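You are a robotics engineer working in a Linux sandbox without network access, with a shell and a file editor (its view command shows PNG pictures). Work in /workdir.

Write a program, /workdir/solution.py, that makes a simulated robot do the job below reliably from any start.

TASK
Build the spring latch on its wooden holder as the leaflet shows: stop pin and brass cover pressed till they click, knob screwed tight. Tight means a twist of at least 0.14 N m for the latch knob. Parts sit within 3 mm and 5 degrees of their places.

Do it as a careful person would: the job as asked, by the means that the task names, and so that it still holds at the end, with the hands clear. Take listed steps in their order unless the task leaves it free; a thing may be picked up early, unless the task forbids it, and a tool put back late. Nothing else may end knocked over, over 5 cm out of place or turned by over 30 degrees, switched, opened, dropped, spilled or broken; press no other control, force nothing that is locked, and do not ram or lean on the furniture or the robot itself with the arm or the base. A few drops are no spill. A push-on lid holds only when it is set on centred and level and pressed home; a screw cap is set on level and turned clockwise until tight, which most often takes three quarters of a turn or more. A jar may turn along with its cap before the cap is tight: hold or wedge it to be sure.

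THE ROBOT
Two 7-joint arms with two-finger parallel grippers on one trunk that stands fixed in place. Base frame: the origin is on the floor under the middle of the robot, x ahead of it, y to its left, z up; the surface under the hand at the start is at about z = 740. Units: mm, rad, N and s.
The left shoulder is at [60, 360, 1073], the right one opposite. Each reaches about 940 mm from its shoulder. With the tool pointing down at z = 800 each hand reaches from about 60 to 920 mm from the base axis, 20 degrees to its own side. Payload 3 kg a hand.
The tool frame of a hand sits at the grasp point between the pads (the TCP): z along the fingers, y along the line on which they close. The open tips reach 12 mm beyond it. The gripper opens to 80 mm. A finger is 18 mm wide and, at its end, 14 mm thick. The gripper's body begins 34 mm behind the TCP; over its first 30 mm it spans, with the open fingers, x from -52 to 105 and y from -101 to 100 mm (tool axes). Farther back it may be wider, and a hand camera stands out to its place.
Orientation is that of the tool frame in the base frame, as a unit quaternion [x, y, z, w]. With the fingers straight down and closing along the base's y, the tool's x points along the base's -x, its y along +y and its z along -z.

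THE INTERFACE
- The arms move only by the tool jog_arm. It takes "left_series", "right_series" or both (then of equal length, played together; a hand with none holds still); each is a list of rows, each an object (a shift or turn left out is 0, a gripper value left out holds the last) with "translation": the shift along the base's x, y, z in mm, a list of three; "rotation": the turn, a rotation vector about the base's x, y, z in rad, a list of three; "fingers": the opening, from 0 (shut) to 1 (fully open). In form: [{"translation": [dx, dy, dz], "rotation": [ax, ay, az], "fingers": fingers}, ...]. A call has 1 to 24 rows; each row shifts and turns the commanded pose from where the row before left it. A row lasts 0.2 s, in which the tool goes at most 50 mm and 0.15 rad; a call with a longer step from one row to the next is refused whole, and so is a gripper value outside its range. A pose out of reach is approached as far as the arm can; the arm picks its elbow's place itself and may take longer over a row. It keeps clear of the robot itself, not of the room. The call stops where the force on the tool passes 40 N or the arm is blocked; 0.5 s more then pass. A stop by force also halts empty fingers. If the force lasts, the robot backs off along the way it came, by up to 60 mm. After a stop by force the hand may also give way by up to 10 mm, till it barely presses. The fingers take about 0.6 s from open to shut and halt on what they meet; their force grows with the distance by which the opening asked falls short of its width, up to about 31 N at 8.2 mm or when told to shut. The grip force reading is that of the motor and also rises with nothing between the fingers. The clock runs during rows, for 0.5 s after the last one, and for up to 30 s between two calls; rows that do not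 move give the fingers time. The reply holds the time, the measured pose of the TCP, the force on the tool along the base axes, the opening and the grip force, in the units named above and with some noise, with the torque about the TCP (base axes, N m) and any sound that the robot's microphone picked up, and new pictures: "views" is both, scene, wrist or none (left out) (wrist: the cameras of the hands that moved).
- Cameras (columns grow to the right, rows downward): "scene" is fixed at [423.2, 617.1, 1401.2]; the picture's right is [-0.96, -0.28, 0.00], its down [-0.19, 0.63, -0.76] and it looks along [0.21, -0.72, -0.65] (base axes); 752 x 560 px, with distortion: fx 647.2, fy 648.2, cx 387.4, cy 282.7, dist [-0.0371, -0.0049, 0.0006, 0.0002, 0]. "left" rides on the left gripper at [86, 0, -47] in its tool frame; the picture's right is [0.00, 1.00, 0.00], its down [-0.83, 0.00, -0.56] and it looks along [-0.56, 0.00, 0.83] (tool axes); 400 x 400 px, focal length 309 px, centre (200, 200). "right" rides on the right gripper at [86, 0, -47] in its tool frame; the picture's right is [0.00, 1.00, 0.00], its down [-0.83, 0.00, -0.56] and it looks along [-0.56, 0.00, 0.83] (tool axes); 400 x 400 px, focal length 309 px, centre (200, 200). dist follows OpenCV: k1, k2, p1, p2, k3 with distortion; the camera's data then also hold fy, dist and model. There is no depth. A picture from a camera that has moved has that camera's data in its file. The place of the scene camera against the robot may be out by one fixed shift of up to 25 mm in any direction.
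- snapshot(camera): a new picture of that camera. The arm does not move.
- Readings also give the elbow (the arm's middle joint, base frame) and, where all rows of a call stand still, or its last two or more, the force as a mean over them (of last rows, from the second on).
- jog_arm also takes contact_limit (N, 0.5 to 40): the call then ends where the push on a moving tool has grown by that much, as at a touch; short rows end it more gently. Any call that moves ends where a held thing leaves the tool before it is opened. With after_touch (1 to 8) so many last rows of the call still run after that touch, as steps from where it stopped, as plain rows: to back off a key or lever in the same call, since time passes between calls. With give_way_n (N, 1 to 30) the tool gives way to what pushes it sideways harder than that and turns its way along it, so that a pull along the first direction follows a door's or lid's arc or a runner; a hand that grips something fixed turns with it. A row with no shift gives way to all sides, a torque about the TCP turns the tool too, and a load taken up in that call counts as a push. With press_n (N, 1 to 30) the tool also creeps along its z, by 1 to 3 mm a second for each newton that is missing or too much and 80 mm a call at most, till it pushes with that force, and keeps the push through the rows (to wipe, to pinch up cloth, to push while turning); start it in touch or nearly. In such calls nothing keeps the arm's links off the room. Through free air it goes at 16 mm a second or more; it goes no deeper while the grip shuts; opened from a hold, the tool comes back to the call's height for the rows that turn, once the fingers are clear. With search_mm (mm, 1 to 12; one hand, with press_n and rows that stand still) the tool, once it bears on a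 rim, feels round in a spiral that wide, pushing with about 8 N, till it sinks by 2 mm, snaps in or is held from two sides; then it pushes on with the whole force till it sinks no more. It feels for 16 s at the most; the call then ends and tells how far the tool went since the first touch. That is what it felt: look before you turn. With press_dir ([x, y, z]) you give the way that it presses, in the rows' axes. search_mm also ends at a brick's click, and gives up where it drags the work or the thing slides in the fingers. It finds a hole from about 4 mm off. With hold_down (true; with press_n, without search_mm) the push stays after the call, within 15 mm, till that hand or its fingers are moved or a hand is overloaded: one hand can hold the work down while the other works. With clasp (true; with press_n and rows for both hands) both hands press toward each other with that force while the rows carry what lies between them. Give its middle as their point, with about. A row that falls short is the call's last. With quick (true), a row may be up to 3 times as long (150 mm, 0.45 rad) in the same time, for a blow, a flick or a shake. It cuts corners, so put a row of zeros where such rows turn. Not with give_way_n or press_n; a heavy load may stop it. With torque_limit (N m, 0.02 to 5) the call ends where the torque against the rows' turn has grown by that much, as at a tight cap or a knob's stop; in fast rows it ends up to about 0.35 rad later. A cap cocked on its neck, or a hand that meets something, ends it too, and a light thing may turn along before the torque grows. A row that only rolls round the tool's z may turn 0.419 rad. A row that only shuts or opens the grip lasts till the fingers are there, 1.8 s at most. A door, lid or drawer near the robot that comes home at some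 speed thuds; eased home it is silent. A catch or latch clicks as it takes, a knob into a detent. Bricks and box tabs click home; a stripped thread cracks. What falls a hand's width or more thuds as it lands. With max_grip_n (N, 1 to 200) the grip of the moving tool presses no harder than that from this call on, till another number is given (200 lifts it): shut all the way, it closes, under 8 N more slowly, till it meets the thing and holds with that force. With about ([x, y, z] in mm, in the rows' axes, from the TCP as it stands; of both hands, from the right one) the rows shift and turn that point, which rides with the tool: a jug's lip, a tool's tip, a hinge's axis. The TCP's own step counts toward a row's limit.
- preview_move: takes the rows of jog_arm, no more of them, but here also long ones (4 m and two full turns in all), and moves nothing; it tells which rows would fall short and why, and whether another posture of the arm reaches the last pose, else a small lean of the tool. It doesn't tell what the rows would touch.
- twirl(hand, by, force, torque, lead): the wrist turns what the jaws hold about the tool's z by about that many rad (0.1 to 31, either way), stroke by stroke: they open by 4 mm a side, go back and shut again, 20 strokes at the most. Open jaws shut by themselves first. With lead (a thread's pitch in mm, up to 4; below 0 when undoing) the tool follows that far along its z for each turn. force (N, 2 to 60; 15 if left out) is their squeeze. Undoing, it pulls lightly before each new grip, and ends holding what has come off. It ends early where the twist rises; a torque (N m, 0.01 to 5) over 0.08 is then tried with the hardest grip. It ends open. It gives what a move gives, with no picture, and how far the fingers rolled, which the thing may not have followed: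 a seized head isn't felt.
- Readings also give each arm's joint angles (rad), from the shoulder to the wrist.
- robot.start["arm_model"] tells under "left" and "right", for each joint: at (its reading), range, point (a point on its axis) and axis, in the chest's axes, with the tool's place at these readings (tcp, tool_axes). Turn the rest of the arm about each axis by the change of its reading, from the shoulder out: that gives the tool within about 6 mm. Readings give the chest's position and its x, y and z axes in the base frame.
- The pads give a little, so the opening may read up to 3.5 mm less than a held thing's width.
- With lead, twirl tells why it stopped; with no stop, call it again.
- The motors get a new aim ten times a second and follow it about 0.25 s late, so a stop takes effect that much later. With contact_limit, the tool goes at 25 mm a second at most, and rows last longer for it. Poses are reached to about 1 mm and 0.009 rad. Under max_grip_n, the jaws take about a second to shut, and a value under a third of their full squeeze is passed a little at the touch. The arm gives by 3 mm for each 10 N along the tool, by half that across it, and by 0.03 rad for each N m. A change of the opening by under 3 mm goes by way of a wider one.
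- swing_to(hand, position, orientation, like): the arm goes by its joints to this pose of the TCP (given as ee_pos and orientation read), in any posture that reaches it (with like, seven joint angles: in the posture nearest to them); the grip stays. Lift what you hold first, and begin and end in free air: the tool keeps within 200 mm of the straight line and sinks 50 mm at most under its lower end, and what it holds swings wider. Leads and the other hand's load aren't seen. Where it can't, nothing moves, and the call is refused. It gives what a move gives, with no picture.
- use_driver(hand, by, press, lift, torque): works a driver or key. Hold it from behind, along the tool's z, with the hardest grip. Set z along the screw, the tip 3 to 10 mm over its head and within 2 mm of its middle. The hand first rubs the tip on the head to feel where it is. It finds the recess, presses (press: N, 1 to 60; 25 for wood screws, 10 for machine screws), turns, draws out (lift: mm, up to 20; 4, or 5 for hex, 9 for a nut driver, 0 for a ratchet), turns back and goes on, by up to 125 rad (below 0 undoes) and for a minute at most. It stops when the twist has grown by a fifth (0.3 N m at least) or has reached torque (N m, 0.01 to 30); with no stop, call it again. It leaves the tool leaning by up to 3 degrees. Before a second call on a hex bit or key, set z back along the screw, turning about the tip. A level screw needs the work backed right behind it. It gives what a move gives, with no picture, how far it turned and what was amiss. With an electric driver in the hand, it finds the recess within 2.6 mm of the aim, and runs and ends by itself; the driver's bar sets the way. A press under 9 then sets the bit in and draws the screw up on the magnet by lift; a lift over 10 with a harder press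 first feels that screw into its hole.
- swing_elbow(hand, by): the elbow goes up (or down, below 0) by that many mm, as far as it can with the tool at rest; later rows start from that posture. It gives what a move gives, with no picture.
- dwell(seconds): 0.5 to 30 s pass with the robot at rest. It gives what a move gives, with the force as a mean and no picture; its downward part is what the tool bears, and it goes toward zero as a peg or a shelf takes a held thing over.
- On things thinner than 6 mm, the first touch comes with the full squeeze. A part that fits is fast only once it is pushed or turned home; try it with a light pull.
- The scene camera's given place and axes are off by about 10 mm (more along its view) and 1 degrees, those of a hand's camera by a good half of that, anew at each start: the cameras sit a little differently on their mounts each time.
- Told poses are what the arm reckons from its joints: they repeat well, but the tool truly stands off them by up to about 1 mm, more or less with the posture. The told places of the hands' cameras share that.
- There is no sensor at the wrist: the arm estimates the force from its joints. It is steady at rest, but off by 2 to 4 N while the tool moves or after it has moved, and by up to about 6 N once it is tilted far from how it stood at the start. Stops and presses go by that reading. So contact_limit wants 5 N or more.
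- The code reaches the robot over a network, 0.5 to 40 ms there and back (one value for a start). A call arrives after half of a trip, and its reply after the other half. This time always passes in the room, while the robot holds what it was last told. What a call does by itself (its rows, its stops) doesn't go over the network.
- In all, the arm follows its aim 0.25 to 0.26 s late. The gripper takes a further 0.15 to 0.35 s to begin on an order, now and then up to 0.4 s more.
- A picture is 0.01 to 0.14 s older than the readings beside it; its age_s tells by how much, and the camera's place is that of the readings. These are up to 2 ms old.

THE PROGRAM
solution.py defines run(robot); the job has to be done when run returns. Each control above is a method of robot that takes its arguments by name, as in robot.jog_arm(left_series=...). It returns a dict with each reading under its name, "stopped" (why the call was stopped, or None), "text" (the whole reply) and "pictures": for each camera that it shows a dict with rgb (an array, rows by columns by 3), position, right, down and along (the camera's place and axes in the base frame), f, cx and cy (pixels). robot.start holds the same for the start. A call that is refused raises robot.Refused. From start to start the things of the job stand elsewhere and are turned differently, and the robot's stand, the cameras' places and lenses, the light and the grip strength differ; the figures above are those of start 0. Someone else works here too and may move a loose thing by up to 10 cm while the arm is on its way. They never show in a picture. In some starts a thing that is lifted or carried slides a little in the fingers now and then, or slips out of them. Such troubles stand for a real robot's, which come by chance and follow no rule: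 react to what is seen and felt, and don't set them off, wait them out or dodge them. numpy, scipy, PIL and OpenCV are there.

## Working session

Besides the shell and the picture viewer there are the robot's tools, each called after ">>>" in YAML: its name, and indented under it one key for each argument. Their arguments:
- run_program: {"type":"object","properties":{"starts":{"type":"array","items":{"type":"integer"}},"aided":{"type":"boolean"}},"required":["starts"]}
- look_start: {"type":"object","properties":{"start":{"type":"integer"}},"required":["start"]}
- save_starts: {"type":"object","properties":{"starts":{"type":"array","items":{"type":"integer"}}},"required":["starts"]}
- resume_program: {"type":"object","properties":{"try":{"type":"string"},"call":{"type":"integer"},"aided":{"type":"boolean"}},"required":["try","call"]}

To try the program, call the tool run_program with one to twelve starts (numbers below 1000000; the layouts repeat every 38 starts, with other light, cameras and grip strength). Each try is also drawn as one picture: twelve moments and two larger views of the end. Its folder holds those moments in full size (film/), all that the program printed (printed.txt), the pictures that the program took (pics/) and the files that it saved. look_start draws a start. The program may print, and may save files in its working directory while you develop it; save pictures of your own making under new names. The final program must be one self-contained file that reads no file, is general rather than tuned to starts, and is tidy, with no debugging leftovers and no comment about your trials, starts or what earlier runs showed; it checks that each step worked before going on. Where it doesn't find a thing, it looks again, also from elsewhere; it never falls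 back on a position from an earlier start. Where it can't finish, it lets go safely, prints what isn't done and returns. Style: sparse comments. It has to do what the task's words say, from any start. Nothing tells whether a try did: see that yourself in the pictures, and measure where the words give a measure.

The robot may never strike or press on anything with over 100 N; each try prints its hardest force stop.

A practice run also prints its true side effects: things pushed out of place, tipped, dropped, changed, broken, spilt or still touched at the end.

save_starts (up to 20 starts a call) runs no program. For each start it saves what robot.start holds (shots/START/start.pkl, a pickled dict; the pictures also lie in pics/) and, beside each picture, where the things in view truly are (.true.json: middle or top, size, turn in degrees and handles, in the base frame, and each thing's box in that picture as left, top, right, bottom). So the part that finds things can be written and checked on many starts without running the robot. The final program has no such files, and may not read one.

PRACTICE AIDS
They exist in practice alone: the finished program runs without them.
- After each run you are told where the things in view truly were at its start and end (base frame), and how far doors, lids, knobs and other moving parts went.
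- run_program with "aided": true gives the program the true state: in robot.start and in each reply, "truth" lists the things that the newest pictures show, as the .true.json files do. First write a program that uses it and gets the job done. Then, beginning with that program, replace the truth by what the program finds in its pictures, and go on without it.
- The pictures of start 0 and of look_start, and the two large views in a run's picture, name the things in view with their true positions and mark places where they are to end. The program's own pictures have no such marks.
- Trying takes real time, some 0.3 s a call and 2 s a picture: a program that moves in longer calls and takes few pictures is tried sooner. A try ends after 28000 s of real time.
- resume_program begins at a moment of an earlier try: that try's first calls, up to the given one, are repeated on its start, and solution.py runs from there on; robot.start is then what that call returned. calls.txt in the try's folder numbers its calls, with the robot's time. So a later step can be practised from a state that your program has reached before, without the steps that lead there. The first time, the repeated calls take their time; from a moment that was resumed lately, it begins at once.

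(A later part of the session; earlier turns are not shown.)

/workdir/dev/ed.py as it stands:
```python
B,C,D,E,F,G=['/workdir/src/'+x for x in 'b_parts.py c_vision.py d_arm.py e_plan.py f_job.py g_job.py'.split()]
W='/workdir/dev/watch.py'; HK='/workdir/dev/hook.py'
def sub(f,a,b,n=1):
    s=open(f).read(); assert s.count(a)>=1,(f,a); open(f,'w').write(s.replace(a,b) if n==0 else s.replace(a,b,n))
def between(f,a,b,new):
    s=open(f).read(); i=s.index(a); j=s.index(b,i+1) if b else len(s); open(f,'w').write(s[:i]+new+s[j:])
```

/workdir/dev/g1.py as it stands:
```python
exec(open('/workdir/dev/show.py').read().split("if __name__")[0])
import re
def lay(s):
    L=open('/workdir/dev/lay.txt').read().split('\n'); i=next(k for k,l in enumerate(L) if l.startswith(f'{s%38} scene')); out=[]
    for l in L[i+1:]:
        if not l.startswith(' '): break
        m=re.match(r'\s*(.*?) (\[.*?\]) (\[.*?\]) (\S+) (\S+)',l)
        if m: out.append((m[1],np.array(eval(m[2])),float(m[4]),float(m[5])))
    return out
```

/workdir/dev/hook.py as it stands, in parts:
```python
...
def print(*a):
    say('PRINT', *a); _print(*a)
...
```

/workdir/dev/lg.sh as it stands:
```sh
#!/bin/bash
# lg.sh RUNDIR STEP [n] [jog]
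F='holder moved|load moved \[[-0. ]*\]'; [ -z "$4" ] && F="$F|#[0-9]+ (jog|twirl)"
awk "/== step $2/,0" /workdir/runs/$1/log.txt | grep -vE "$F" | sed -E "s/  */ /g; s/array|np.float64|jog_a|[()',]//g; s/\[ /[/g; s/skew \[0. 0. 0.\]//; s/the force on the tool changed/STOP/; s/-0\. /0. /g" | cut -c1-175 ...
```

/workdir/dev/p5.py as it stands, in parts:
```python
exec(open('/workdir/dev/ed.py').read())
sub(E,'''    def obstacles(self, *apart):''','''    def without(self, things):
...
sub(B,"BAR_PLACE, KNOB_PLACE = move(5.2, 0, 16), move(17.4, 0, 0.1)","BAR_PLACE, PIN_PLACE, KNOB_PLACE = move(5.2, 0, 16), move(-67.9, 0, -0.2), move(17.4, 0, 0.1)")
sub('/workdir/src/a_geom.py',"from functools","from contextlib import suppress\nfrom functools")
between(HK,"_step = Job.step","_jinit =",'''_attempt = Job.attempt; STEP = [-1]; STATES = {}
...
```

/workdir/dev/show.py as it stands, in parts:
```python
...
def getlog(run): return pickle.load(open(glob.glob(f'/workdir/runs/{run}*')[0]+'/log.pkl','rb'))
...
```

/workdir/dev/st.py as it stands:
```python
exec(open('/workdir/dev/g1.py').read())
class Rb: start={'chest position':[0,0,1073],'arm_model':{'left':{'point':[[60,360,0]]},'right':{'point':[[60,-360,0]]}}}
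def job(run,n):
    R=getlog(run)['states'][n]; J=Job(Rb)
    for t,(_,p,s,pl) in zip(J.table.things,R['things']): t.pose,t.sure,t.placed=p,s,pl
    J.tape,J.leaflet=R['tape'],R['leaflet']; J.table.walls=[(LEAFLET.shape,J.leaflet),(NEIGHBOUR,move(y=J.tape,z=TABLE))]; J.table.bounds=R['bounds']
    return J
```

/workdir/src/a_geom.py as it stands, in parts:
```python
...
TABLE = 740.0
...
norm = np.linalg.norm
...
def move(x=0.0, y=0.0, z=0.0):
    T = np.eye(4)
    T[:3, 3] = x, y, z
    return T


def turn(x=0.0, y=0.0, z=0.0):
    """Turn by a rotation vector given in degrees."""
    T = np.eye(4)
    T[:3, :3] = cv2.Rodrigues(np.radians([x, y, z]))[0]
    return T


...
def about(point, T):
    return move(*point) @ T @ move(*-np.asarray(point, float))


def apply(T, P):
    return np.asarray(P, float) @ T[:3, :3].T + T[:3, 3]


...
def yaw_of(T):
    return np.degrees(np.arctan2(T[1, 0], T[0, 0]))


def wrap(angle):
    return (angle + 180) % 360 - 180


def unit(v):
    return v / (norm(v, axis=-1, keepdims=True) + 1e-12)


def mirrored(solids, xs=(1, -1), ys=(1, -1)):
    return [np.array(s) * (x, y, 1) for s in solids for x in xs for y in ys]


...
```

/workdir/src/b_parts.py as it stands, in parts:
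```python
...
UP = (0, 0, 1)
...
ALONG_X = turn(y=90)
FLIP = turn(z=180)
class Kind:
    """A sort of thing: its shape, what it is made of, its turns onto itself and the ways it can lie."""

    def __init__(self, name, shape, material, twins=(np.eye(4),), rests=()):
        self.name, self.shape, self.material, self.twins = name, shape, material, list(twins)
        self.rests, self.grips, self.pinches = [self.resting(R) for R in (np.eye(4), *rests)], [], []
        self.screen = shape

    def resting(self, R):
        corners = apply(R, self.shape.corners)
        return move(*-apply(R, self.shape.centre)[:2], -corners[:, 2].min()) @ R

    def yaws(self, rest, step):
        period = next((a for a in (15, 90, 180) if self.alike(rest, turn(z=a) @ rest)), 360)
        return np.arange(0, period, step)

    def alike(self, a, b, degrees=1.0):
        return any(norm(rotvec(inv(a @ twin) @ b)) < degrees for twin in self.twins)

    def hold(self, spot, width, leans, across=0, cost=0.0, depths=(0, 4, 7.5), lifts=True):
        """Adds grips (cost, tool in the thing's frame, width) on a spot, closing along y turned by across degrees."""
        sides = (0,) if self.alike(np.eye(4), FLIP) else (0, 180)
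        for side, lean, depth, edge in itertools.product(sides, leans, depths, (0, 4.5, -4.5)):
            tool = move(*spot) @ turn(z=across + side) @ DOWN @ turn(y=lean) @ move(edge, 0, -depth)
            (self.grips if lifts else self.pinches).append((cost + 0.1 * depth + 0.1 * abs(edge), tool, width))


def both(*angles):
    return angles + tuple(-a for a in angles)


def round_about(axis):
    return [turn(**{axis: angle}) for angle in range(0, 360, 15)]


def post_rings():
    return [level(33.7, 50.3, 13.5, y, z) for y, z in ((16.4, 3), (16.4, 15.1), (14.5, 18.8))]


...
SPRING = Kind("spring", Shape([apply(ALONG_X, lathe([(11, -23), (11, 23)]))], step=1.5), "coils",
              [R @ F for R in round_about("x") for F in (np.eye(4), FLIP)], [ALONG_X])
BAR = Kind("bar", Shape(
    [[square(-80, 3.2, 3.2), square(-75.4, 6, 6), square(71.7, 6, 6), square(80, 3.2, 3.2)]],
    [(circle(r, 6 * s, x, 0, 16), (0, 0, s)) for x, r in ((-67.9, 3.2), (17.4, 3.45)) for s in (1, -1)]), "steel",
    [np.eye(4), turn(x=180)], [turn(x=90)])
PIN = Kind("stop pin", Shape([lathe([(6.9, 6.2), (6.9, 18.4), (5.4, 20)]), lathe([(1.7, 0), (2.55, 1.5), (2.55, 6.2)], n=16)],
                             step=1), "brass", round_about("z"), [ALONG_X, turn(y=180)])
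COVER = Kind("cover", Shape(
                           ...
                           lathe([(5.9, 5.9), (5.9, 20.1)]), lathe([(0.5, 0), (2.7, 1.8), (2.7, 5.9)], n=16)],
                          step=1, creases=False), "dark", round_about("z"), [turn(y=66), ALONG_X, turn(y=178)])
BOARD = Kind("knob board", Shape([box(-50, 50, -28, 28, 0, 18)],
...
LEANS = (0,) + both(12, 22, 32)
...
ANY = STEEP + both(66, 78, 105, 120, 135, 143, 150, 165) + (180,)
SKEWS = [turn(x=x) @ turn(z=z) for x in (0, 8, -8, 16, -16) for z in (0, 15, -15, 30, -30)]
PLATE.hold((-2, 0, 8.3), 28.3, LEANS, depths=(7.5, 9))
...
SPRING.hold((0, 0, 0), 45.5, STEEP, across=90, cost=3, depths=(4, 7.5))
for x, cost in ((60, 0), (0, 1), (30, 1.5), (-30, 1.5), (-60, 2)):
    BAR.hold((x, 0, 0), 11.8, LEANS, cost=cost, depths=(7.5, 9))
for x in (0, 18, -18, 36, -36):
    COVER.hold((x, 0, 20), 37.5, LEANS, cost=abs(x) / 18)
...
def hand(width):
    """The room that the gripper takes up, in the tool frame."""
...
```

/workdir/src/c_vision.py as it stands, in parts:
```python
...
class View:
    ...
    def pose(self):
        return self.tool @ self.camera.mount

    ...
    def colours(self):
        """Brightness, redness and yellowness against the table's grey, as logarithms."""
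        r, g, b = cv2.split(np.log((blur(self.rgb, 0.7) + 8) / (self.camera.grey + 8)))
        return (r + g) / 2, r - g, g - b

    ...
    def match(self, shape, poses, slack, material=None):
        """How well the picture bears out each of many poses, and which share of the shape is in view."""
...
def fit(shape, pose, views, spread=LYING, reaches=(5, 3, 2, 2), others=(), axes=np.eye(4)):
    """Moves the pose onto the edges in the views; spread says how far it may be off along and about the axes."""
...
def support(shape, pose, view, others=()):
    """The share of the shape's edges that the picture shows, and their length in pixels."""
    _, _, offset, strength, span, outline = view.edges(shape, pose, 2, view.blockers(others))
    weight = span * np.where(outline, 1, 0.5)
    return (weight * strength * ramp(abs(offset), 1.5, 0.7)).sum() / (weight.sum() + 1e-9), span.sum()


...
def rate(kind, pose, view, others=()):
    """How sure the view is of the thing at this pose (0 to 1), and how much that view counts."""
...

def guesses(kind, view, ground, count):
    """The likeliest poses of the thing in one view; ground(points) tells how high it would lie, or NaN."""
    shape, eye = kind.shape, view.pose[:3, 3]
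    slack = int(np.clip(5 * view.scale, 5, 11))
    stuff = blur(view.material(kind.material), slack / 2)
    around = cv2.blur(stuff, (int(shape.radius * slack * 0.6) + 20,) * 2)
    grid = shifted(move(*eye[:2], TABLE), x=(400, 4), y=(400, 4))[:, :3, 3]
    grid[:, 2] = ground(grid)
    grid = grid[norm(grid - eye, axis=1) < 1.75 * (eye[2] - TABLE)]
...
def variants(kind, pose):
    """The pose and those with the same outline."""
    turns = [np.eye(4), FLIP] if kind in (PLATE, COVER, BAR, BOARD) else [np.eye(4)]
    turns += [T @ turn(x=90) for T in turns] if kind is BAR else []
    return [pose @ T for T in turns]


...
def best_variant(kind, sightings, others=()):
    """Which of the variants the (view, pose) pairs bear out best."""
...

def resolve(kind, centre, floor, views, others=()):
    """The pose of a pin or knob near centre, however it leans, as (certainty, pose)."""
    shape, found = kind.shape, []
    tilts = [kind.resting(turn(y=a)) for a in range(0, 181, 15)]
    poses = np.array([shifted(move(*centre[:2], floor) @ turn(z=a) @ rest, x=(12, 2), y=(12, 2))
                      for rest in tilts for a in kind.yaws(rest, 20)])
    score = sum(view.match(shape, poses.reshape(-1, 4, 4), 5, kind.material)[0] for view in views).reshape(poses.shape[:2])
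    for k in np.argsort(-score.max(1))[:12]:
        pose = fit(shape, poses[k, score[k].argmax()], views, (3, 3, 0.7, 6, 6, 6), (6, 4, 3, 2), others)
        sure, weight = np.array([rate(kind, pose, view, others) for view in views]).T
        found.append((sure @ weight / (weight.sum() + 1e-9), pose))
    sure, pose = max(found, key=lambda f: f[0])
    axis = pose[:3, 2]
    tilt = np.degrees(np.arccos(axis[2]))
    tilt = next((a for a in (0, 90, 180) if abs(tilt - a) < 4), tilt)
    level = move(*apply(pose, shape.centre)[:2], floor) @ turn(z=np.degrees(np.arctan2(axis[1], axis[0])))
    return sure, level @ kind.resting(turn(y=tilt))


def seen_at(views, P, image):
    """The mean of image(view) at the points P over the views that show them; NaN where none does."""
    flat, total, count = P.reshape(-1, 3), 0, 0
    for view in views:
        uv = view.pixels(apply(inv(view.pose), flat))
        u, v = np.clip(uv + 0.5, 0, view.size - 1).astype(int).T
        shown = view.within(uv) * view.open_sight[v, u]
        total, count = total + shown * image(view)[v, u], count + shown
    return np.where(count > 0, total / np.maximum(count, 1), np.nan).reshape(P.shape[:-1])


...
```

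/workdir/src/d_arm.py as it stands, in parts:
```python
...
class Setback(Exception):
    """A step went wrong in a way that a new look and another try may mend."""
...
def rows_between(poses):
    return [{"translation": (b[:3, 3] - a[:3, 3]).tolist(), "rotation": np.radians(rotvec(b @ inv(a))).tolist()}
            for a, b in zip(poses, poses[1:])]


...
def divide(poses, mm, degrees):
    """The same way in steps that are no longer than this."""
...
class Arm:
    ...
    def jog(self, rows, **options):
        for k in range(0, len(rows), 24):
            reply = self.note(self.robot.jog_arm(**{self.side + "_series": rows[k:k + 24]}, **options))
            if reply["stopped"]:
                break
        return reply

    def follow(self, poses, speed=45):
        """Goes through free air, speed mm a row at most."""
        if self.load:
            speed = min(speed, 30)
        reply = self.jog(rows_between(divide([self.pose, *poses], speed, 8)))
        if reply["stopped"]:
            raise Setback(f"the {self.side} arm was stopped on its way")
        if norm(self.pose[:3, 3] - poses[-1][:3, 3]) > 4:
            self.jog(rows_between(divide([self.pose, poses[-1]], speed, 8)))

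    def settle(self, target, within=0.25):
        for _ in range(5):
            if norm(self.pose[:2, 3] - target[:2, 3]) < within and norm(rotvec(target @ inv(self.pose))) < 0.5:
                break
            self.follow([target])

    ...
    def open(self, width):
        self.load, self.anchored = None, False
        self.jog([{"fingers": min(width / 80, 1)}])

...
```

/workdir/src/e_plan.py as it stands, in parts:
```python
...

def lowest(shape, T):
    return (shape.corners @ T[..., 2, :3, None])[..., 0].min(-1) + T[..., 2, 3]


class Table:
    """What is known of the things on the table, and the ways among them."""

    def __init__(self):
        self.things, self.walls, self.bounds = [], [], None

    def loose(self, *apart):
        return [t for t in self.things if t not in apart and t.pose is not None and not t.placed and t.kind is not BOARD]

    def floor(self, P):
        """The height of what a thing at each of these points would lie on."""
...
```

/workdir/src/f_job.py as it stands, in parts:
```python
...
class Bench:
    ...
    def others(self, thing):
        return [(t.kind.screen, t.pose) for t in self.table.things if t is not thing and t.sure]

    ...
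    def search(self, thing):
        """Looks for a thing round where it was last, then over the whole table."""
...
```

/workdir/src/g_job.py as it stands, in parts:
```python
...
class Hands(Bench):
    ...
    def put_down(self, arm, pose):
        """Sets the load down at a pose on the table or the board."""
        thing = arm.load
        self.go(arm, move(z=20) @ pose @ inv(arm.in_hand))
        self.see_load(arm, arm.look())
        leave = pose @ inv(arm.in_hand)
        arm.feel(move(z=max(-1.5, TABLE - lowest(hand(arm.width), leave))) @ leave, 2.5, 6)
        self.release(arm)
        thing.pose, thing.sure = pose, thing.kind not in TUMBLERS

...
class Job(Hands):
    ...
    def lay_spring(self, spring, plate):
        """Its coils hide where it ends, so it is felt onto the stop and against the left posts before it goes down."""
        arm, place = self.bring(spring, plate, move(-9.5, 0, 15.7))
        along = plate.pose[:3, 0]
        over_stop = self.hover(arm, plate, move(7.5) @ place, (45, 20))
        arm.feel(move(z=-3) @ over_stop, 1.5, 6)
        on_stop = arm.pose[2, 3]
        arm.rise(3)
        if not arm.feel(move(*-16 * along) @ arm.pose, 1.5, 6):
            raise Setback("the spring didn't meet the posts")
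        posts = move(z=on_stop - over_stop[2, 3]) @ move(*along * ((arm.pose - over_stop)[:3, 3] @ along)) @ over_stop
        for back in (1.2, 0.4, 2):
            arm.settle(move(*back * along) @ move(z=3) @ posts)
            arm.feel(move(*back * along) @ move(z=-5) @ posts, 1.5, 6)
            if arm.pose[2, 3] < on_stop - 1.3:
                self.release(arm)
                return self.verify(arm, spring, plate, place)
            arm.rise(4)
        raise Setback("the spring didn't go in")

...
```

```bash
cd /workdir && ls runs/037_start4 runs/037_start4/film | head -40; for s in 4 5 18 25; do echo start $s; grep -cE "take .* True" runs/03[5-7]_start$s/log.txt; grep -c "SETBACK.*slipped" runs/03[5-7]_start$s/log.txt; done; grep -cE "take .* True" runs/03[3-7]_start*/log.txt | tr '\n' ' '; dev/lg.sh 036_start5 6 30
```

```text
runs/037_start4:
calls.txt
film
film.png
log.pkl
log.txt
pics
printed.txt
solution.py

runs/037_start4/film:
00_0s.png
01_29s.png
02_86s.png
03_115s.png
04_145s.png
05_186s.png
06_231s.png
07_288s.png
08_357s.png
09_470s.png
10_583s.png
11_717s.png
start 4
runs/035_start4/log.txt:4
runs/036_start4/log.txt:3
runs/037_start4/log.txt:10
runs/035_start4/log.txt:0
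runs/036_start4/log.txt:0
runs/037_start4/log.txt:6
start 5
runs/035_start5/log.txt:7
runs/036_start5/log.txt:56
runs/037_start5/log.txt:7
runs/035_start5/log.txt:0
runs/036_start5/log.txt:7
runs/037_start5/log.txt:2
start 18
runs/036_start18/log.txt:53
runs/037_start18/log.txt:1
runs/036_start18/log.txt:8
runs/037_start18/log.txt:1
start 25
runs/036_start25/log.txt:92
runs/037_start25/log.txt:11
runs/036_start25/log.txt:1
runs/037_start25/log.txt:1
runs/033_start0/log.txt:1 runs/034_start1/log.txt:7 runs/034_start3/log.txt:7 runs/034_start5/log.txt:7 runs/034_start6/log.txt:14 runs/034_start7/log.txt:3 runs/034_start8/log.txt:3 runs/035_start1/log.txt:5 runs/035_start2/log.txt:10 runs/035_start3/log.txt:10 runs/035_start4/log.txt:4 runs/035_start5/log.txt:7 runs/035_start6/log.txt:9 runs/036_start1/log.txt:10 runs/036_start11/log.txt:10 runs/036_start18/log.txt:53 runs/036_start25/log.txt:92 runs/036_start4/log.txt:3 runs/036_start5/log.txt:56 runs/037_start10/log.txt:5 runs/037_start18/log.txt:1 runs/037_start25/log.txt:11 runs/037_start4/log.txt:10 runs/037_start5/log.txt:7 runs/037_start9/log.txt:10 == step 6 at call 181 clock 282.5
 plan stop pin [665.8 -385.4 750. ] tilt 0 None
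 inspect stop pin True [665.2 -384.9 750. ] tilt 0 v51
 plan stop pin [665.2 -384.9 750. ] tilt 0 None
 plan stop pin [665.2 -384.9 750. ] tilt 0 1.1 right lean [0. -0.] [0. -0.] yaw 25 60 open 25.5  at [0. 0. 13.] to [567.5 37.7 753. ]
 SETBACK #201 the stop pin slipped out of the fingers
== step 6 at call 203 clock 313.5
 stock stop pin:[655 -376 747]
 inspect stop pin True [653.8 -376.5 746.9] tilt 90 v57
 plan stop pin [653.8 -376.5 746.9] tilt 90 None
 plan stop pin [653.8 -376.5 746.9] tilt 90 2.4 right lean [0. -0.] [0. 0.] yaw -38 180 open 25.5  at [7.5 0.  13. ] to [570.5 37.7 754.4]
 take stop pin True moved [0. 0.1 -1.1 0. ] rates [0.93 0.94]
 v61 load moved [0.9 0. -0.4 0. 0.8 0.1] rate 0.66
 shift stop pin True [567.5 37.7 746.9]
 stock stop pin:[572 37 750]
 inspect stop pin True [568.5 38.3 746.9] tilt 90 v64
 plan stop pin [568.5 38.3 746.9] tilt 90 None
 plan stop pin [568.5 38.3 746.9] tilt 90 2.2 left lean [0. -0.] [0. -0.] yaw 0 0 open 25.5  at [-7.5 0.  13. ] to [570.5 37.7 754.4]
 take stop pin True moved [0. 0.1 0.6 0. ] rates [0.97 0.94]
 shift stop pin True [567.5 37.7 746.9]
 stock stop pin:[567 39 747]
 inspect stop pin True [567.2 38.6 746.9] tilt 90 v71
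 plan stop pin [567.2 38.6 746.9] tilt 90 None
 plan stop pin [567.2 38.6 746.9] tilt 90 2.2 left lean [0. -0.] [0. -0.] yaw 0 0 open 25.5  at [-7.5 0.  13. ] to [570.5 37.7 754.4]
 take stop pin True moved [0. 0.3 0.3 0. ] rates [0.97 0.94]
 shift stop pin True [567.5 37.7 746.9]
 stock stop pin:[567 37 747]
 inspect stop pin True [567.2 37.3 746.9] tilt 90 v78
 plan stop pin [567.2 37.3 746.9] tilt 90 None
 plan stop pin [567.2 37.3 746.9] tilt 90 2.2 left lean [0. -0.] [0. -0.] yaw 0 0 open 25.5  at [-7.5 0.  13. ] to [570.5 37.7 754.4]
```

```bash
cd /workdir && dev/lg.sh 037_start25 6 16 j; dev/lg.sh 037_start25 8 60 j | tail -42; python - <<'E'
import re,glob
for d in sorted(glob.glob('runs/03[5-7]_start*')):
    try: L=open(d+'/log.txt').read().split('\n')
    except: continue
    T={int(l.split()[0]):float(l.split()[1]) for l in open(d+'/calls.txt') if l.split()[0].isdigit()}
    last=None;out=[]
    for l in L:
        m=re.search(r"#(\d+) jog_a . \{'max_gr",l)
        if m: last=int(m[1])
        m=re.search(r"#(\d+) jog_a .*(held thing left|thud)",l)
        if m and last: out.append(round(T[int(m[1])]-T[last+2],1))
    if out: print(d,out)
E
```

```text
== step 6 at call 221 clock 337.0
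 plan stop pin [675.4 -379.5 750. ] tilt 0 None
 inspect stop pin True [675.9 -379.9 750. ] tilt 0 v56
 plan stop pin [675.9 -379.9 750. ] tilt 0 None
 plan stop pin [675.9 -379.9 750. ] tilt 0 1.1 right lean [0. -0.] [0. -0.] yaw 25 60 open 25.5  at [0. 0. 13.] to [564.  -6.4 753. ]
 #235  r {contac: 7} [259.6 -28.8 13.9] F [0.7 -0.2 -0.4] w 25.7 
 #236  r {max_gr: 60} [259.6 -28.9 13.9] F [0.3 0.3 -0.2] w 13.0 
 take stop pin True moved [0.7 -0.2 0. -0.3] rates [0.97 0.95]
 #243  r {contac: 6} [-113.4 -140.1 12.6] F [1. -0.6 2.4] w 12.7 
 #244  r {} [-113.4 -140.6 11.6] F [0. 0.1 -0.6] w 24.2 the force on the tool passed 
 shift stop pin True [564. -6.4 750. ]
 stock stop pin:[564 -7 750]
 inspect stop pin True [564.3 -7. 750. ] tilt 0 v63
 plan stop pin [564.3 -7. 750. ] tilt 0 2.6 left lean [0. -0.] [0.2 -0.1] yaw -53 -90 open 25.5  at [0.  0.  20.5] to [704.5 -55.4 795.4]
 #262  l {contac: 7} [-112.6 -140.8 19.2] F [1.3 -1.4 1.1] w 25.4 
 #263  l {max_gr: 60} [-112.7 -140.8 19.1] F [0.7 -0.5 -1. ] w 12.7 
== step 8 at call 329 clock 487.6
 inspect knob True [546.4 -126.9 751.1] tilt 66 v77
 plan knob [546.4 -126.9 751.1] tilt 66 None
 plan knob [546.4 -126.9 751.1] tilt 66 5.9 right lean [0.3 21.3] [11.8 -43.4] yaw -1 15 open 39.6  at [-2.8 0.  32.1] to [567.3 -341.8 784.2]
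 take knob False moved [0.1 0.2 0.3 -0.1] rates [0.59 0.39]
 shift knob True [546.7 -126.8 751.1]
 stock knob:[546 -127 751]
 inspect knob True [546.3 -126.8 751. ] tilt 67 v82
 plan knob [546.3 -126.8 751. ] tilt 67 None
 plan knob [546.3 -126.8 751. ] tilt 67 5.9 right lean [0.2 21.9] [11.8 -43.4] yaw 0 15 open 39.6  at [-2.8 0.  32.1] to [567.3 -341.8 784.2]
 take knob False moved [0.1 -0.1 0.2 0.5] rates [0.56 0.44]
 shift knob True [546.6 -126.5 751. ]
 stock knob:[546 -127 751]
 inspect knob True [546.4 -126.5 751.2] tilt 66 v87
 plan knob [546.4 -126.5 751.2] tilt 66 None
 plan knob [546.4 -126.5 751.2] tilt 66 5.8 right lean [0.5 20.8] [11.8 -43.4] yaw -1 15 open 39.6  at [-2.8 0.  32.1] to [567.3 -341.8 784.2]
 #368  r {contac: 7} [7.1 -148.9 17.6] F [1.4 0.5 -1.8] w 40.1 
 #369  r {max_gr: 60} [7.2 -148.9 17.3] F [0.8 0.5 -1.9] w 26.9 
 take knob True moved [0. -0.7 -0.1 0.8] rates [0.55 0.48]
 v91 load moved [-0.5 -0.1 3.6 0. -4.5 0. ] rate 0.92
 hover leave [221.8 -139.4 46.6]
 #384  r {contac: 7} [222.2 -139.5 46.9] F [-1.4 -0.2 0.5] w 26.9 STOP
 lowered 0.3 off [0.4 -0.1 0.3]
 shift knob True [570.3 -340.8 772.1]
 plan knob [570.3 -340.8 772.1] tilt 0 1.7 right lean [0. -0.] [0.2 -0.1] yaw 15 120 open 39.6  at [0.  0.  33.3] to [704.6 -141.8 808.2]
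 #394  r {contac: 7} [221.2 -135.8 45.8] F [1. 0.8 -0.6] w 39.8 
 #395  r {max_gr: 60} [221.2 -135.8 45.7] F [0.9 0.7 -0.6] w 26.9 
 #400  r {} [220.9 -136.1 98. ] F [-1.1 1.4 -2.1] w 0.0 the held thing left the tool;
 #401  r {} [220.9 -136.1 98. ] F [-1.1 1.2 -2. ] w 33.1 {heard: thud} 
 SETBACK #401 the knob slipped out of the fingers
== step 8 at call 403 clock 588.6
 stock knob:[670 -165 773]
 inspect knob False [670.5 -164.6 772.9] tilt 66 v98
 stock knob:None
 stock knob:None
 stock knob:None
PRINT Stopped: the knob wasnt found. Not done: knob.
== end call 431 clock 658.2 cpu 67
runs/035_start2 [4.1, 3.0]
runs/036_start18 [3.0, 3.2, 8.1, 4.4, 3.3, 4.4, 3.1]
runs/036_start25 [3.2]
runs/036_start5 [2.8, 3.1, 4.6, 2.8, 3.2, 3.0, 3.1]
runs/037_start10 [23.0]
runs/037_start18 [5.4]
runs/037_start25 [27.3, 3.1, 4.2]
runs/037_start4 [3.3, 4.4, 3.1, 2.9, 3.0, 7.3]
runs/037_start5 [4.3, 5.2]
```

```bash
cd /workdir && cp -r src src_037 && python - <<'E'
exec(open('dev/ed.py').read())
# 1 follow
between(D,"    def follow(","    def settle(",'''    def follow(self, poses, speed=45):
        """Goes through free air, speed mm a row at most."""
        speed = min(speed, 30) if self.load else speed
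        way = divide([self.pose, *poses], speed, 8)
        for _ in range(2):
            stop = self.jog(rows_between(way))["stopped"]
            if stop and "left the tool" not in stop:
                raise Setback(f"the {self.side} arm was stopped on its way")
            apart = [norm(T[:3, 3] - self.pose[:3, 3]) for T in way]
            if apart[-1] < 4:
                break
            way = divide([self.pose, *way[np.argmin(apart):]], speed, 8)

''')
# 2
sub(G,"on_stop - 1.3","on_stop - 0.9")
# 3
sub(B,"depths=(0, 4, 7.5), lifts=True):","depths=(0, 4, 7.5), edges=(0, 4.5, -4.5), lifts=True):")
sub(B,"itertools.product(sides, leans, depths, (0, 4.5, -4.5))","itertools.product(sides, leans, depths, edges)")
between(B,"for x, cost in ((60, 0), (0, 1)","for x in (0, 18, -18",'''BAR.hold((0, 0, 0), 11.8, LEANS, cost=1, depths=(7.5, 9))
for x, cost in ((60, 0), (30, 1.5), (-30, 1.5), (-60, 2)):
    BAR.hold((x, 0, 0), 11.8, LEANS[:5] if abs(x) < 60 else (0, 12, -12), cost=cost, depths=(6.5, 7.5), edges=(0,))
    BAR.hold((x, 0, 0), 11.8, LEANS, cost=cost, depths=(7.5, 9), lifts=False)
''')
sub(G,"max(-1.5, TABLE - lowest(hand(arm.width), leave))","max(-1.5, TABLE + 1 - lowest(hand(arm.width), leave))")
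E
grep -n "LEANS\[" src/*.py; python - <<'E'
exec(open('/workdir/dev/st.py').read())
print(LEANS)
E
grep -h "plan bar" runs/03[4-7]*/log.txt | grep -v None | sed -E 's/  */ /g' | cut -c1-170; cat dev/t5.py
```

```text
src/b_parts.py:110:    BAR.hold((x, 0, 0), 11.8, LEANS[:5] if abs(x) < 60 else (0, 12, -12), cost=cost, depths=(6.5, 7.5), edges=(0,))
src/b_parts.py:115:PIN.hold((0, 0, 13.5), 13.5, LEANS[1:] + both(40, 43, 46, 90, 134, 140), cost=0.5, depths=(9,))
(0, 12, 22, 32, -12, -22, -32)
 plan bar [664. 129.2 746. ] tilt 0 (2.3, 'left', 'lean', array([0., 0.]), array([-0., 0.]), 'yaw', -13, -150, 'open', 23.8, 'at', array([60. , -0. , 7.5]), 'to', array([
 plan bar [653.5 165.4 746. ] tilt 0 (2.4, 'left', 'lean', array([0., 0.]), array([ 0., -0.]), 'yaw', 30, 30, 'open', 23.8, 'at', array([60. , 0. , 7.5]), 'to', array([70
 plan bar [653.3 163.9 746. ] tilt 0 (2.4, 'left', 'lean', array([0., 0.]), array([ 0., -0.]), 'yaw', 30, 30, 'open', 23.8, 'at', array([60. , 0. , 7.5]), 'to', array([70
 plan bar [653.7 163.5 746. ] tilt 0 (2.4, 'left', 'lean', array([-0., -0.]), array([ 0., -0.]), 'yaw', 30, 30, 'open', 23.8, 'at', array([60. , 0. , 7.5]), 'to', array([
 plan bar [653.8 164.9 746. ] tilt 0 (2.4, 'left', 'lean', array([0., 0.]), array([ 0., -0.]), 'yaw', 30, 30, 'open', 23.8, 'at', array([60. , 0. , 7.5]), 'to', array([70
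 plan bar [653.4 163.6 746. ] tilt 0 (2.4, 'left', 'lean', array([-0., -0.]), array([ 0., -0.]), 'yaw', 30, 30, 'open', 23.8, 'at', array([60. , 0. , 7.5]), 'to', array([
 plan bar [658.7 167.4 746. ] tilt 0 (2.4, 'left', 'lean', array([-0., -0.]), array([ 0., -0.]), 'yaw', 30, 30, 'open', 23.8, 'at', array([60. , 0. , 7.5]), 'to', array([
 plan bar [653.8 165. 746. ] tilt 0 (2.4, 'left', 'lean', array([0., 0.]), array([ 0., -0.]), 'yaw', 30, 30, 'open', 23.8, 'at', array([60. , 0. , 7.5]), 'to', array([705
 plan bar [653.3 163.8 746. ] tilt 0 (2.4, 'left', 'lean', array([0., 0.]), array([ 0., -0.]), 'yaw', 31, 30, 'open', 23.8, 'at', array([60. , 0. , 7.5]), 'to', array([70
 plan bar [653.4 165.5 746. ] tilt 0 (2.4, 'left', 'lean', array([0., 0.]), array([ 0., -0.]), 'yaw', 30, 30, 'open', 23.8, 'at', array([60. , 0. , 7.5]), 'to', array([70
 plan bar [653.4 164.1 746. ] tilt 0 (2.4, 'left', 'lean', array([0., 0.]), array([ 0., -0.]), 'yaw', 30, 30, 'open', 23.8, 'at', array([60. , 0. , 7.5]), 'to', array([70
 plan bar [654. 165.4 746. ] tilt 0 (2.4, 'left', 'lean', array([0., 0.]), array([ 0., -0.]), 'yaw', 30, 30, 'open', 23.8, 'at', array([60. , 0. , 7.5]), 'to', array([705
 plan bar [654. 164.6 746. ] tilt 0 (2.4, 'left', 'lean', array([0., 0.]), array([ 0., -0.]), 'yaw', 30, 30, 'open', 23.8, 'at', array([60. , 0. , 7.5]), 'to', array([705
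 plan bar [653. 165.4 746. ] tilt 0 (2.4, 'left', 'lean', array([0., 0.]), array([ 0., -0.]), 'yaw', 30, 30, 'open', 23.8, 'at', array([60. , 0. , 7.5]), 'to', array([705
 plan bar [614.2 -54.6 746. ] tilt 0 (2.4, 'right', 'lean', array([0., 0.]), array([ 0.1, -0.1]), 'yaw', -17, 90, 'open', 23.8, 'skew', array([0., 0., 0.]), 'at', array([
 plan bar [472.7 171.7 746. ] tilt 0 (2.3, 'right', 'lean', array([ 0., -0.]), array([ 0.2, -0. ]), 'yaw', 91, 90, 'open', 23.8, 'skew', array([0., 0., 0.]), 'at', array(
 plan bar [ 670.3 -245. 746. ] tilt 0 (2.3, 'right', 'lean', array([-0., -0.]), array([ 0.1, -0.2]), 'yaw', 61, 90, 'open', 23.8, 'skew', array([0., 0., 0.]), 'at', array
 plan bar [663.6 129.5 746. ] tilt 0 (2.5, 'right', 'lean', array([0., 0.]), array([ 0.1, -0.1]), 'yaw', -13, 91, 'open', 23.8, 'skew', array([0., 0., 0.]), 'at', array([
 plan bar [664. 127.8 746. ] tilt 0 (2.5, 'right', 'lean', array([0., 0.]), array([ 0.1, -0.1]), 'yaw', -13, 90, 'open', 23.8, 'skew', array([0., 0., 0.]), 'at', array([6
 plan bar [634.9 207.2 746. ] tilt 0 (2.8, 'right', 'lean', array([0., 0.]), array([0.1, 0.1]), 'yaw', 84, 90, 'open', 23.8, 'skew', array([0., 0., 0.]), 'at', array([60.
 plan bar [495. 315.3 745.9] tilt 0 (6.0, 'left', 'lean', array([11.5, 3.3]), array([-11.8, 0.1]), 'yaw', 106, -90, 'open', 23.8, 'skew', array([0., 0., 0.]), 'at', array
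 plan bar [499.3 -63. 746. ] tilt 0 (2.9, 'right', 'lean', array([ 0., -0.]), array([0.1, 0.1]), 'yaw', -59, 90, 'open', 23.8, 'skew', array([0., 0., 0.]), 'at', array([6
 plan bar [543. 23. 746.] tilt 0 (3.0, 'right', 'lean', array([ 0., -0.]), array([ 0.1, -0.1]), 'yaw', -55, 90, 'open', 23.8, 'skew', array([0., 0., 0.]), 'at', array([60
 plan bar [ 670.7 -246.2 746. ] tilt 0 (2.3, 'right', 'lean', array([-0., -0.]), array([ 0.1, -0.2]), 'yaw', 61, 90, 'open', 23.8, 'skew', array([0., 0., 0.]), 'at', arra
 plan bar [542.2 24.2 746. ] tilt 0 (3.0, 'right', 'lean', array([ 0., -0.]), array([ 0.2, -0.1]), 'yaw', -55, 90, 'open', 23.8, 'skew', array([0., 0., 0.]), 'at', array(
 plan bar [810.2 225.2 745.9] tilt 0 (9.8, 'left', 'lean', array([ -1.6, -32. ]), array([-31.9, -0.1]), 'yaw', 177, 90, 'open', 23.8, 'skew', array([0., 0., 0.]), 'at', a
 plan bar [809.7 226.8 746. ] tilt 0 (9.8, 'left', 'lean', array([ -0.4, -32. ]), array([-31.9, -0.1]), 'yaw', 179, 90, 'open', 23.8, 'skew', array([0., 0., 0.]), 'at', a
 plan bar [810. 227. 746.] tilt 0 (9.8, 'left', 'lean', array([ -1.3, -32. ]), array([-31.9, -0.1]), 'yaw', 178, 90, 'open', 23.8, 'skew', array([0., 0., 0.]), 'at', arra
 plan bar [809.4 226.2 745.9] tilt 0 (9.8, 'left', 'lean', array([ -1.3, -32. ]), array([-31.9, -0.1]), 'yaw', 178, 90, 'open', 23.8, 'skew', array([0., 0., 0.]), 'at', a
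 plan bar [815.2 228. 746. ] tilt 0 (9.8, 'left', 'lean', array([ -1.4, -32. ]), array([-31.9, -0.1]), 'yaw', 178, 90, 'open', 23.8, 'skew', array([0., 0., 0.]), 'at', ar
 plan bar [ 669.9 -246.5 746. ] tilt 0 (2.3, 'right', 'lean', array([-0., -0.]), array([ 0. , -0.1]), 'yaw', 60, 90, 'open', 23.8, 'skew', array([0., 0., 0.]), 'at', arra
 plan bar [595.4 -83. 746. ] tilt 0 (3.2, 'right', 'lean', array([-0., -0.]), array([0.1, 0. ]), 'yaw', 69, -90, 'open', 23.8, 'skew', array([0., 0., 0.]), 'at', array([6
exec(open('/workdir/dev/lib.py').read())
class Rb: start={'chest position':[0,0,1073],'arm_model':{'left':{'point':[[60,360,0]]},'right':{'point':[[60,-360,0]]}}}
import os
for s in eval(sys.argv[1]):
    J=Job(Rb); tb=J.table; f=f'/workdir/dev/lay{s%38}.pkl'
    if not os.path.exists(f):
        cams,V=survey(s); T=truth_of(V); tape=find_tape(V); L=find_leaflet(V,tape)@move(y=-5)
        H=look_for(HOLDER,V,lambda P:(P[:,0]>500)&(P[:,0]<850)&(abs(P[:,1])<250))[0][1]; H=H if yaw_of(H)<0 else H@FLIP
        pickle.dump((H,tape,L,[(KIND[t['name']].name,true_pose(t)) for t in T if t['name'] in KIND]),open(f,'wb'))
    H,tape,L,T=pickle.load(open(f,'rb'))
    J.holder.pose,J.holder.sure,J.holder.placed=H,True,True
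    for n,p in T:
        t=next(t for t in J.kit if t.kind.name==n and not t.sure); t.pose,t.sure=p,True
    tb.walls=[(LEAFLET.shape,L),(NEIGHBOUR,move(y=tape,z=TABLE))]
    P=np.vstack([apply(t.pose,t.shape.corners)[:,:2] for t in tb.things]); tb.bounds=P.min(0),np.array([P[:,0].max(),tape-25])
    print(s,H[:2,3].round(),L[:2,3].round(),round(yaw_of(L)))
    PL=H@move(z=18.2)
    for k,g in ((PLATE,move()),(GUIDE,move(-42,0,16)),(GUIDE,move(42,0,16)),(SPRING,move(-9.3,0,15.8)),(BAR,move(5.2,0,16)),(PIN,move(-62.7,0,15.6)),(COVER,move(z=3)),(KNOB,move(22.6,0,16))):
        th=next(t for t in tb.things if t.kind is k and not t.placed); t0=time.time()
        way=[move(*H[:3,0]*d) for d in (40,80,130)] if k is BAR else []
        lim=dict(way=way) if k is BAR else dict(lean=0,way=[about((PL@g)[:3,3],turn(z=-a)) for a in range(30,151,30)]) if k is KNOB else dict(only=J.arms[0],keep_out=[(RIGHT_SIDE,H)],margin=1.2,lean=33) if k is PIN else {}
        here,goal=J.holds(th,th.pose),J.holds(th,PL@g,**lim); P=here.plans(goal)
        if not P or P[0][0]>8 or time.time()-t0>5:
            msg=(round(P[0][0],1),P[0][1].side,lean_of(P[0][2])[:2].round(),P[0][3],P[0].width) if P else ('NONE','take',bool(here.plans(here,0)),'goal',bool(goal.plans(goal,0)))
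            if not P and msg[2] and msg[4]:
                msg+=('relay',)
            if not P and not msg[2]:
                here=J.holds(th,th.pose,skew=True); Q=here.plans(here,0); msg+=('skew',Q and (round(Q[0].cost,1),Q[0].arm.side,rotvec(Q[0].skew).round(),lean_of(Q[0].take).round(),Q[0].opening,Q[0].grip[:3,3]))
            if not P and not msg[4]: msg+=([(t.kind.name) for t in tb.loose(th) if min(gap(th.shape,o@PL@g,t.shape,t.pose) for o in goal.way)<40],)
            print('   ',k.name,th.centre[:2],round(yaw_of(th.pose)),msg,round(time.time()-t0,1))
        th.pose=PL@g; th.placed=True
```

```bash
cd /workdir && python - <<'E'
exec(open('dev/ed.py').read())
sub(B,"LEANS[:5] if abs(x) < 60 else (0, 12, -12)","(0,) + (both(12, 22) if abs(x) < 60 else both(12))")
sub(B,'''    """A sort of thing: its shape, what it is made of, its turns onto itself and the ways it can lie."""

    def __init__(self, name, shape, material, twins=(np.eye(4),), rests=()):
        self.name, self.shape, self.material, self.twins = name, shape, material, list(twins)
''','''    """A sort of thing: its shape, what it is made of, its turns onto itself, the ways it can lie, its axis if round."""

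    def __init__(self, name, shape, material, twins=(np.eye(4),), rests=(), axis=None):
        self.name, self.shape, self.material, self.axis = name, shape, material, axis
        self.twins = [turn(**{axis: a}) @ T for a in range(0, 360, 15) for T in twins] if axis else list(twins)
''')
sub(B,'''    def alike(self''','''    def tip(self, pose):
        """The least turn (degrees) that makes the thing lie in one of its ways."""
        ups = np.array([pose[:3, :3] @ (rest @ twin)[2, :3] for rest in self.rests for twin in self.twins])
        up = ups[ups[:, 2].argmax()]
        return unit(np.cross(up, UP)) * np.degrees(np.arccos(min(up[2], 1)))

    def alike(self''')
between(B,"def round_about","def post_rings","")
sub(B,'[R @ F for R in round_about("x") for F in (np.eye(4), FLIP)], [ALONG_X])','[np.eye(4), FLIP], [ALONG_X], "x")')
sub(B,'"brass", round_about("z"), [ALONG_X, turn(y=180)])','"brass", rests=[ALONG_X, turn(y=180)], axis="z")')
sub(B,'"dark", round_about("z"), [turn(y=66), ALONG_X, turn(y=178)])','"dark", rests=[turn(y=66), ALONG_X, turn(y=178)], axis="z")')
sub(B,"for z in (0, 15, -15, 30, -30)]","for z in (0, 90) + both(15, 30, 50, 70)]")
# lowest moves to geometry
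between(E,"def lowest(","class Table","")
sub('/workdir/src/a_geom.py',"def mirrored(",'''def lowest(shape, T):
    return (shape.corners @ T[..., 2, :3, None])[..., 0].min(-1) + T[..., 2, 3]


def mirrored(''')
sub(C,"def guesses(",'''def certainty(kind, pose, views, others=()):
    """Like rate, over several views; clear edges do where shade or the background spoil the colours."""
    sure, weight = np.array([rate(kind, pose, view, others) for view in views]).T
    edges = np.array([support(kind.shape, pose, view, others)[0] for view in views])
    return np.maximum(sure, edges - 0.25) @ weight / (weight.sum() + 1e-9)


def guesses(''')
between(C,"def resolve(","def seen_at(",'''def bedded(kind, pose, floor):
    """The pose with the thing laid flat and onto the floor, as far as it nearly is so."""
    if kind.axis:
        pose = min((pose @ turn(**{kind.axis: a}) for a in np.arange(0, 180, 0.5)), key=lambda T: abs(T[2, 1]))
    centre, tip = apply(pose, kind.shape.centre), kind.tip(pose)
    if norm(tip) < 2 + 70 / kind.shape.radius:
        pose = about(centre, turn(*tip)) @ pose
    height = lowest(kind.shape, pose) - floor(centre[None])[0]
    return move(z=-height * (abs(height) < 3)) @ pose


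def resolve(kind, guess, floor, views, others=()):
    """Poses near the guess as (certainty, pose), however the thing leans and whatever it lies on; the surest first."""
    shape, random, n = kind.shape, np.random.default_rng(0), 24000

    def jolted(poses, mm, degrees):
        jolts = np.tile(np.eye(4), (len(poses), 1, 1))
        jolts[:, :3, :3] = Rotation.from_rotvec(random.normal(size=(len(poses), 3)) * degrees, degrees=True).as_matrix()
        centres = (poses @ np.r_[shape.centre, 1])[:, :3]
        jolts[:, :3, 3] = centres - (jolts[:, :3, :3] @ centres[..., None])[..., 0] + random.normal(size=centres.shape) * mm
        return jolts @ poses

    def score(poses, slack):
        return sum(merit * np.minimum(1, share / 0.6) for merit, share in (v.match(shape, poses, slack, kind.material) for v in views))

    centre, span = apply(guess, shape.centre), 7 + shape.radius / 6
    poses = move(*centre[:2]) @ np.array(kind.rests)[random.integers(len(kind.rests), size=n)]
    askew = np.arange(n)[:, None] % 3 > 0
    poses = jolted(jolted(poses, (span, span, 0), (0, 0, 180)), 0, askew * (1, 1, 0) * min(25, 700 / shape.radius))
    ground = floor((poses @ np.r_[shape.centre, 1])[:, :3])
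    poses[:, 2, 3] += ground - lowest(shape, poses) + askew[:, 0] * random.uniform(-6, 22, n).clip(0)
    poses = np.vstack([guess[None], poses[np.argsort(-score(poses, 11))[:79]]])
    for slack, mm, keep in ((11, 4, 80), (11, 3, 60), (7, 2.5, 50), (7, 2, 40), (5, 1.5, 30), (5, 1, 24), (3, 0.7, 16)):
        brood = jolted(np.repeat(poses, 60, 0), mm, 60 * mm / shape.radius)
        brood[::60] = poses
        merit = score(brood, slack).reshape(-1, 60)
        poses = brood[np.arange(len(poses)) * 60 + merit.argmax(1)][np.argsort(-merit.max(1))[:keep]]
    found = []
    for pose in (guess, *poses):
        pose = bedded(kind, fit(shape, pose, views, (3, 3, 3, 6, 6, 6), (4, 3, 2), others), floor)
        pose = fit(shape, pose, views, (2, 2, 0.05, 0.03, 0.03, 3), (3, 2), others)
        pose = variants(kind, pose)[best_variant(kind, [(view, pose) for view in views], others)]
        found.append((certainty(kind, pose, views, others) + 0.04 * (norm(kind.tip(pose)) < 1), pose))
    return sorted(found, key=lambda f: -f[0])


''')
E
cat > dev/r1.py <<'E'
# regression of resolve on logged inspect views
exec(open('/workdir/dev/st.py').read())
for run in sys.argv[1].split(','):
    L=getlog(run)['log']; idx=[i for i,e in enumerate(L) if e['tag']=='look_at']
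    txt=open(glob.glob(f'/workdir/runs/{run}')[0]+'/log.txt').read()
    done=0
    for m in re.finditer(r'inspect (\D+) (True|False) \[(.*?)\] tilt (\d+) v(\d+)',txt):
        i=int(m[5]); V=[vw(L[i-1]),vw(L[i])]; kind=KINDS[m[1]]; c=np.array(m[3].split(),float)
        J=job(run,1)
        for t,(_,p,s,pl) in zip(J.table.things,L[i]['things']): t.pose,t.sure,t.placed=p,s,pl
        th=min((t for t in J.kit if t.kind is kind),key=lambda t:norm(t.centre-c))
        t0=time.time(); g=move(*(c+(6,-7,0))[:2],TABLE)@kind.rests[0]
        R=resolve(kind,g,J.table.floor,V,J.others(th))
        s,p=R[0]; print(run,m[1],m[2],c,m[4],'->',round(s,2),apply(p,kind.shape.centre)-c,round(np.degrees(np.arccos(np.clip(p[2,2],-1,1)))),'dyaw',round(wrap(yaw_of(p)-yaw_of(th.pose))),'tip',round(norm(kind.tip(p))),[round(x[0],2) for x in R[1:8:2]],round(time.time()-t0))
        done+=1
        if done>=int(sys.argv[2]): break
E
(python dev/r1.py 037_start4,037_start25 7 > /tmp/a.txt 2>&1 &) ; python dev/r1.py 037_start5,037_start10,036_start18 4; sleep 30; cat /tmp/a.txt
```

```text
037_start5 plate True [683.2 -65.4 769.2] 0 -> 0.83 [-0.09  0.    0.02] 0 dyaw 0 tip 0 [np.float64(0.83), np.float64(0.83), np.float64(0.83), np.float64(0.83)] 4
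037_start5 stop pin True [ 665.4 -384.8  750. ] 0 -> 0.82 [ 0.27 -0.55  0.  ] 0 dyaw -28 tip 0 [np.float64(0.82), np.float64(0.82), np.float64(0.82), np.float64(0.82)] 2
037_start5 stop pin True [ 618.6 -205.8  746.9] 90 -> 0.88 [ 0.6  -0.53  0.01] 90 dyaw 177 tip 0 [np.float64(0.86), np.float64(0.85), np.float64(0.85), np.float64(0.85)] 2
037_start5 stop pin True [ 618.8 -205.7  746.9] 90 -> 0.91 [ 0.63 -0.33  0.01] 90 dyaw -177 tip 0 [np.float64(0.91), np.float64(0.91), np.float64(0.91), np.float64(0.91)] 2
037_start10 plate True [763.8  75.7 749.3] 0 -> 0.94 [-0.21  0.    0.15] 0 dyaw 0 tip 0 [np.float64(0.94), np.float64(0.94), np.float64(0.94), np.float64(0.94)] 4
037_start10 spring False [ 756.9 -109.4  773.2] 0 -> 0.66 [-1.81 -4.61 -0.03] 180 dyaw -2 tip 0 [np.float64(0.65), np.float64(0.61), np.float64(0.59), np.float64(0.57)] 2
036_start18 spring True [581.9 -16.7 751. ] 0 -> 0.76 [-0.39 -1.77  0.  ] 180 dyaw 175 tip 0 [np.float64(0.75), np.float64(0.75), np.float64(0.75), np.float64(0.75)] 2
036_start18 stop pin True [542.6 -73.7 746.9] 90 -> 0.9 [ 0.35 -0.19  0.01] 90 dyaw -176 tip 0 [np.float64(0.9), np.float64(0.9), np.float64(0.89), np.float64(0.89)] 2
036_start18 stop pin True [514.9 -14.7 746.9] 90 -> 0.98 [ 0.32 -0.02  0.01] 90 dyaw 161 tip 0 [np.float64(0.98), np.float64(0.98), np.float64(0.98), np.float64(0.98)] 2
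036_start18 stop pin True [514.5 -14.4 746.9] 90 -> 0.97 [0.17 0.14 0.01] 90 dyaw -21 tip 0 [np.float64(0.97), np.float64(0.97), np.float64(0.97), np.float64(0.97)] 2
037_start4 spring True [857.   -2.4 751. ] 0 -> 0.95 [ 0.59  1.82 -8.5 ] 180 dyaw 179 tip 0 [np.float64(0.94), np.float64(0.93), np.float64(0.93), np.float64(0.93)] 2
037_start4 spring True [839.4 -19.9 751. ] 0 -> 0.88 [-0.38  2.09 -3.23] 0 dyaw -177 tip 0 [np.float64(0.87), np.float64(0.87), np.float64(0.87), np.float64(0.87)] 2
037_start4 bar True [810.2 225.2 745.9] 0 -> 0.83 [-0.41  0.    0.11] 0 dyaw 0 tip 0 [np.float64(0.83), np.float64(0.8), np.float64(0.8), np.float64(0.71)] 2
037_start4 cover True [722.2 -96.5 753.9] 0 -> 0.87 [2.38 3.8  0.14] 0 dyaw 0 tip 0 [np.float64(0.86), np.float64(0.86), np.float64(0.86), np.float64(0.86)] 3
037_start4 cover True [ 728.1 -104.7  754. ] 0 -> 0.84 [-0.09 -0.77  0.01] 0 dyaw -1 tip 0 [np.float64(0.84), np.float64(0.83), np.float64(0.83), np.float64(0.83)] 3
037_start4 bar True [809.7 226.8 746. ] 0 -> 0.81 [-0.11  0.63  0.01] 0 dyaw -1 tip 0 [np.float64(0.78), np.float64(0.78), np.float64(0.78), np.float64(0.69)] 2
037_start4 bar True [810. 227. 746.] 0 -> 0.81 [ 1.23 -0.07  0.  ] 0 dyaw 0 tip 0 [np.float64(0.81), np.float64(0.79), np.float64(0.79), np.float64(0.78)] 2
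037_start25 plate True [754.1 140.8 749.1] 0 -> 0.9 [ 0.01 -0.05  0.25] 0 dyaw 0 tip 0 [np.float64(0.9), np.float64(0.9), np.float64(0.9), np.float64(0.9)] 5
037_start25 stop pin True [ 675.9 -379.9  750. ] 0 -> 0.95 [ 0.16 -0.12  0.02] 0 dyaw -74 tip 0 [np.float64(0.95), np.float64(0.95), np.float64(0.95), np.float64(0.95)] 2
037_start25 stop pin True [564.3  -7.  750. ] 0 -> 0.97 [0.2  0.15 0.01] 0 dyaw 0 tip 0 [np.float64(0.97), np.float64(0.97), np.float64(0.97), np.float64(0.97)] 2
037_start25 knob True [ 546.4 -126.9  751.1] 66 -> 0.66 [0.05 0.14 0.03] 66 dyaw 180 tip 0 [np.float64(0.66), np.float64(0.66), np.float64(0.66), np.float64(0.65)] 2
037_start25 knob True [ 546.3 -126.8  751. ] 67 -> 0.66 [0.11 0.05 0.12] 66 dyaw 180 tip 0 [np.float64(0.66), np.float64(0.66), np.float64(0.66), np.float64(0.66)] 2
037_start25 knob True [ 546.4 -126.5  751.2] 66 -> 0.72 [-0.08 -0.11 -0.09] 66 dyaw 0 tip 0 [np.float64(0.72), np.float64(0.72), np.float64(0.72), np.float64(0.72)] 2
037_start25 knob False [ 670.5 -164.6  772.9] 66 -> 0.46 [-3.69 20.16  8.17] 90 dyaw -10 tip 0 [np.float64(0.45), np.float64(0.43), np.float64(0.42), np.float64(0.4)] 2
```

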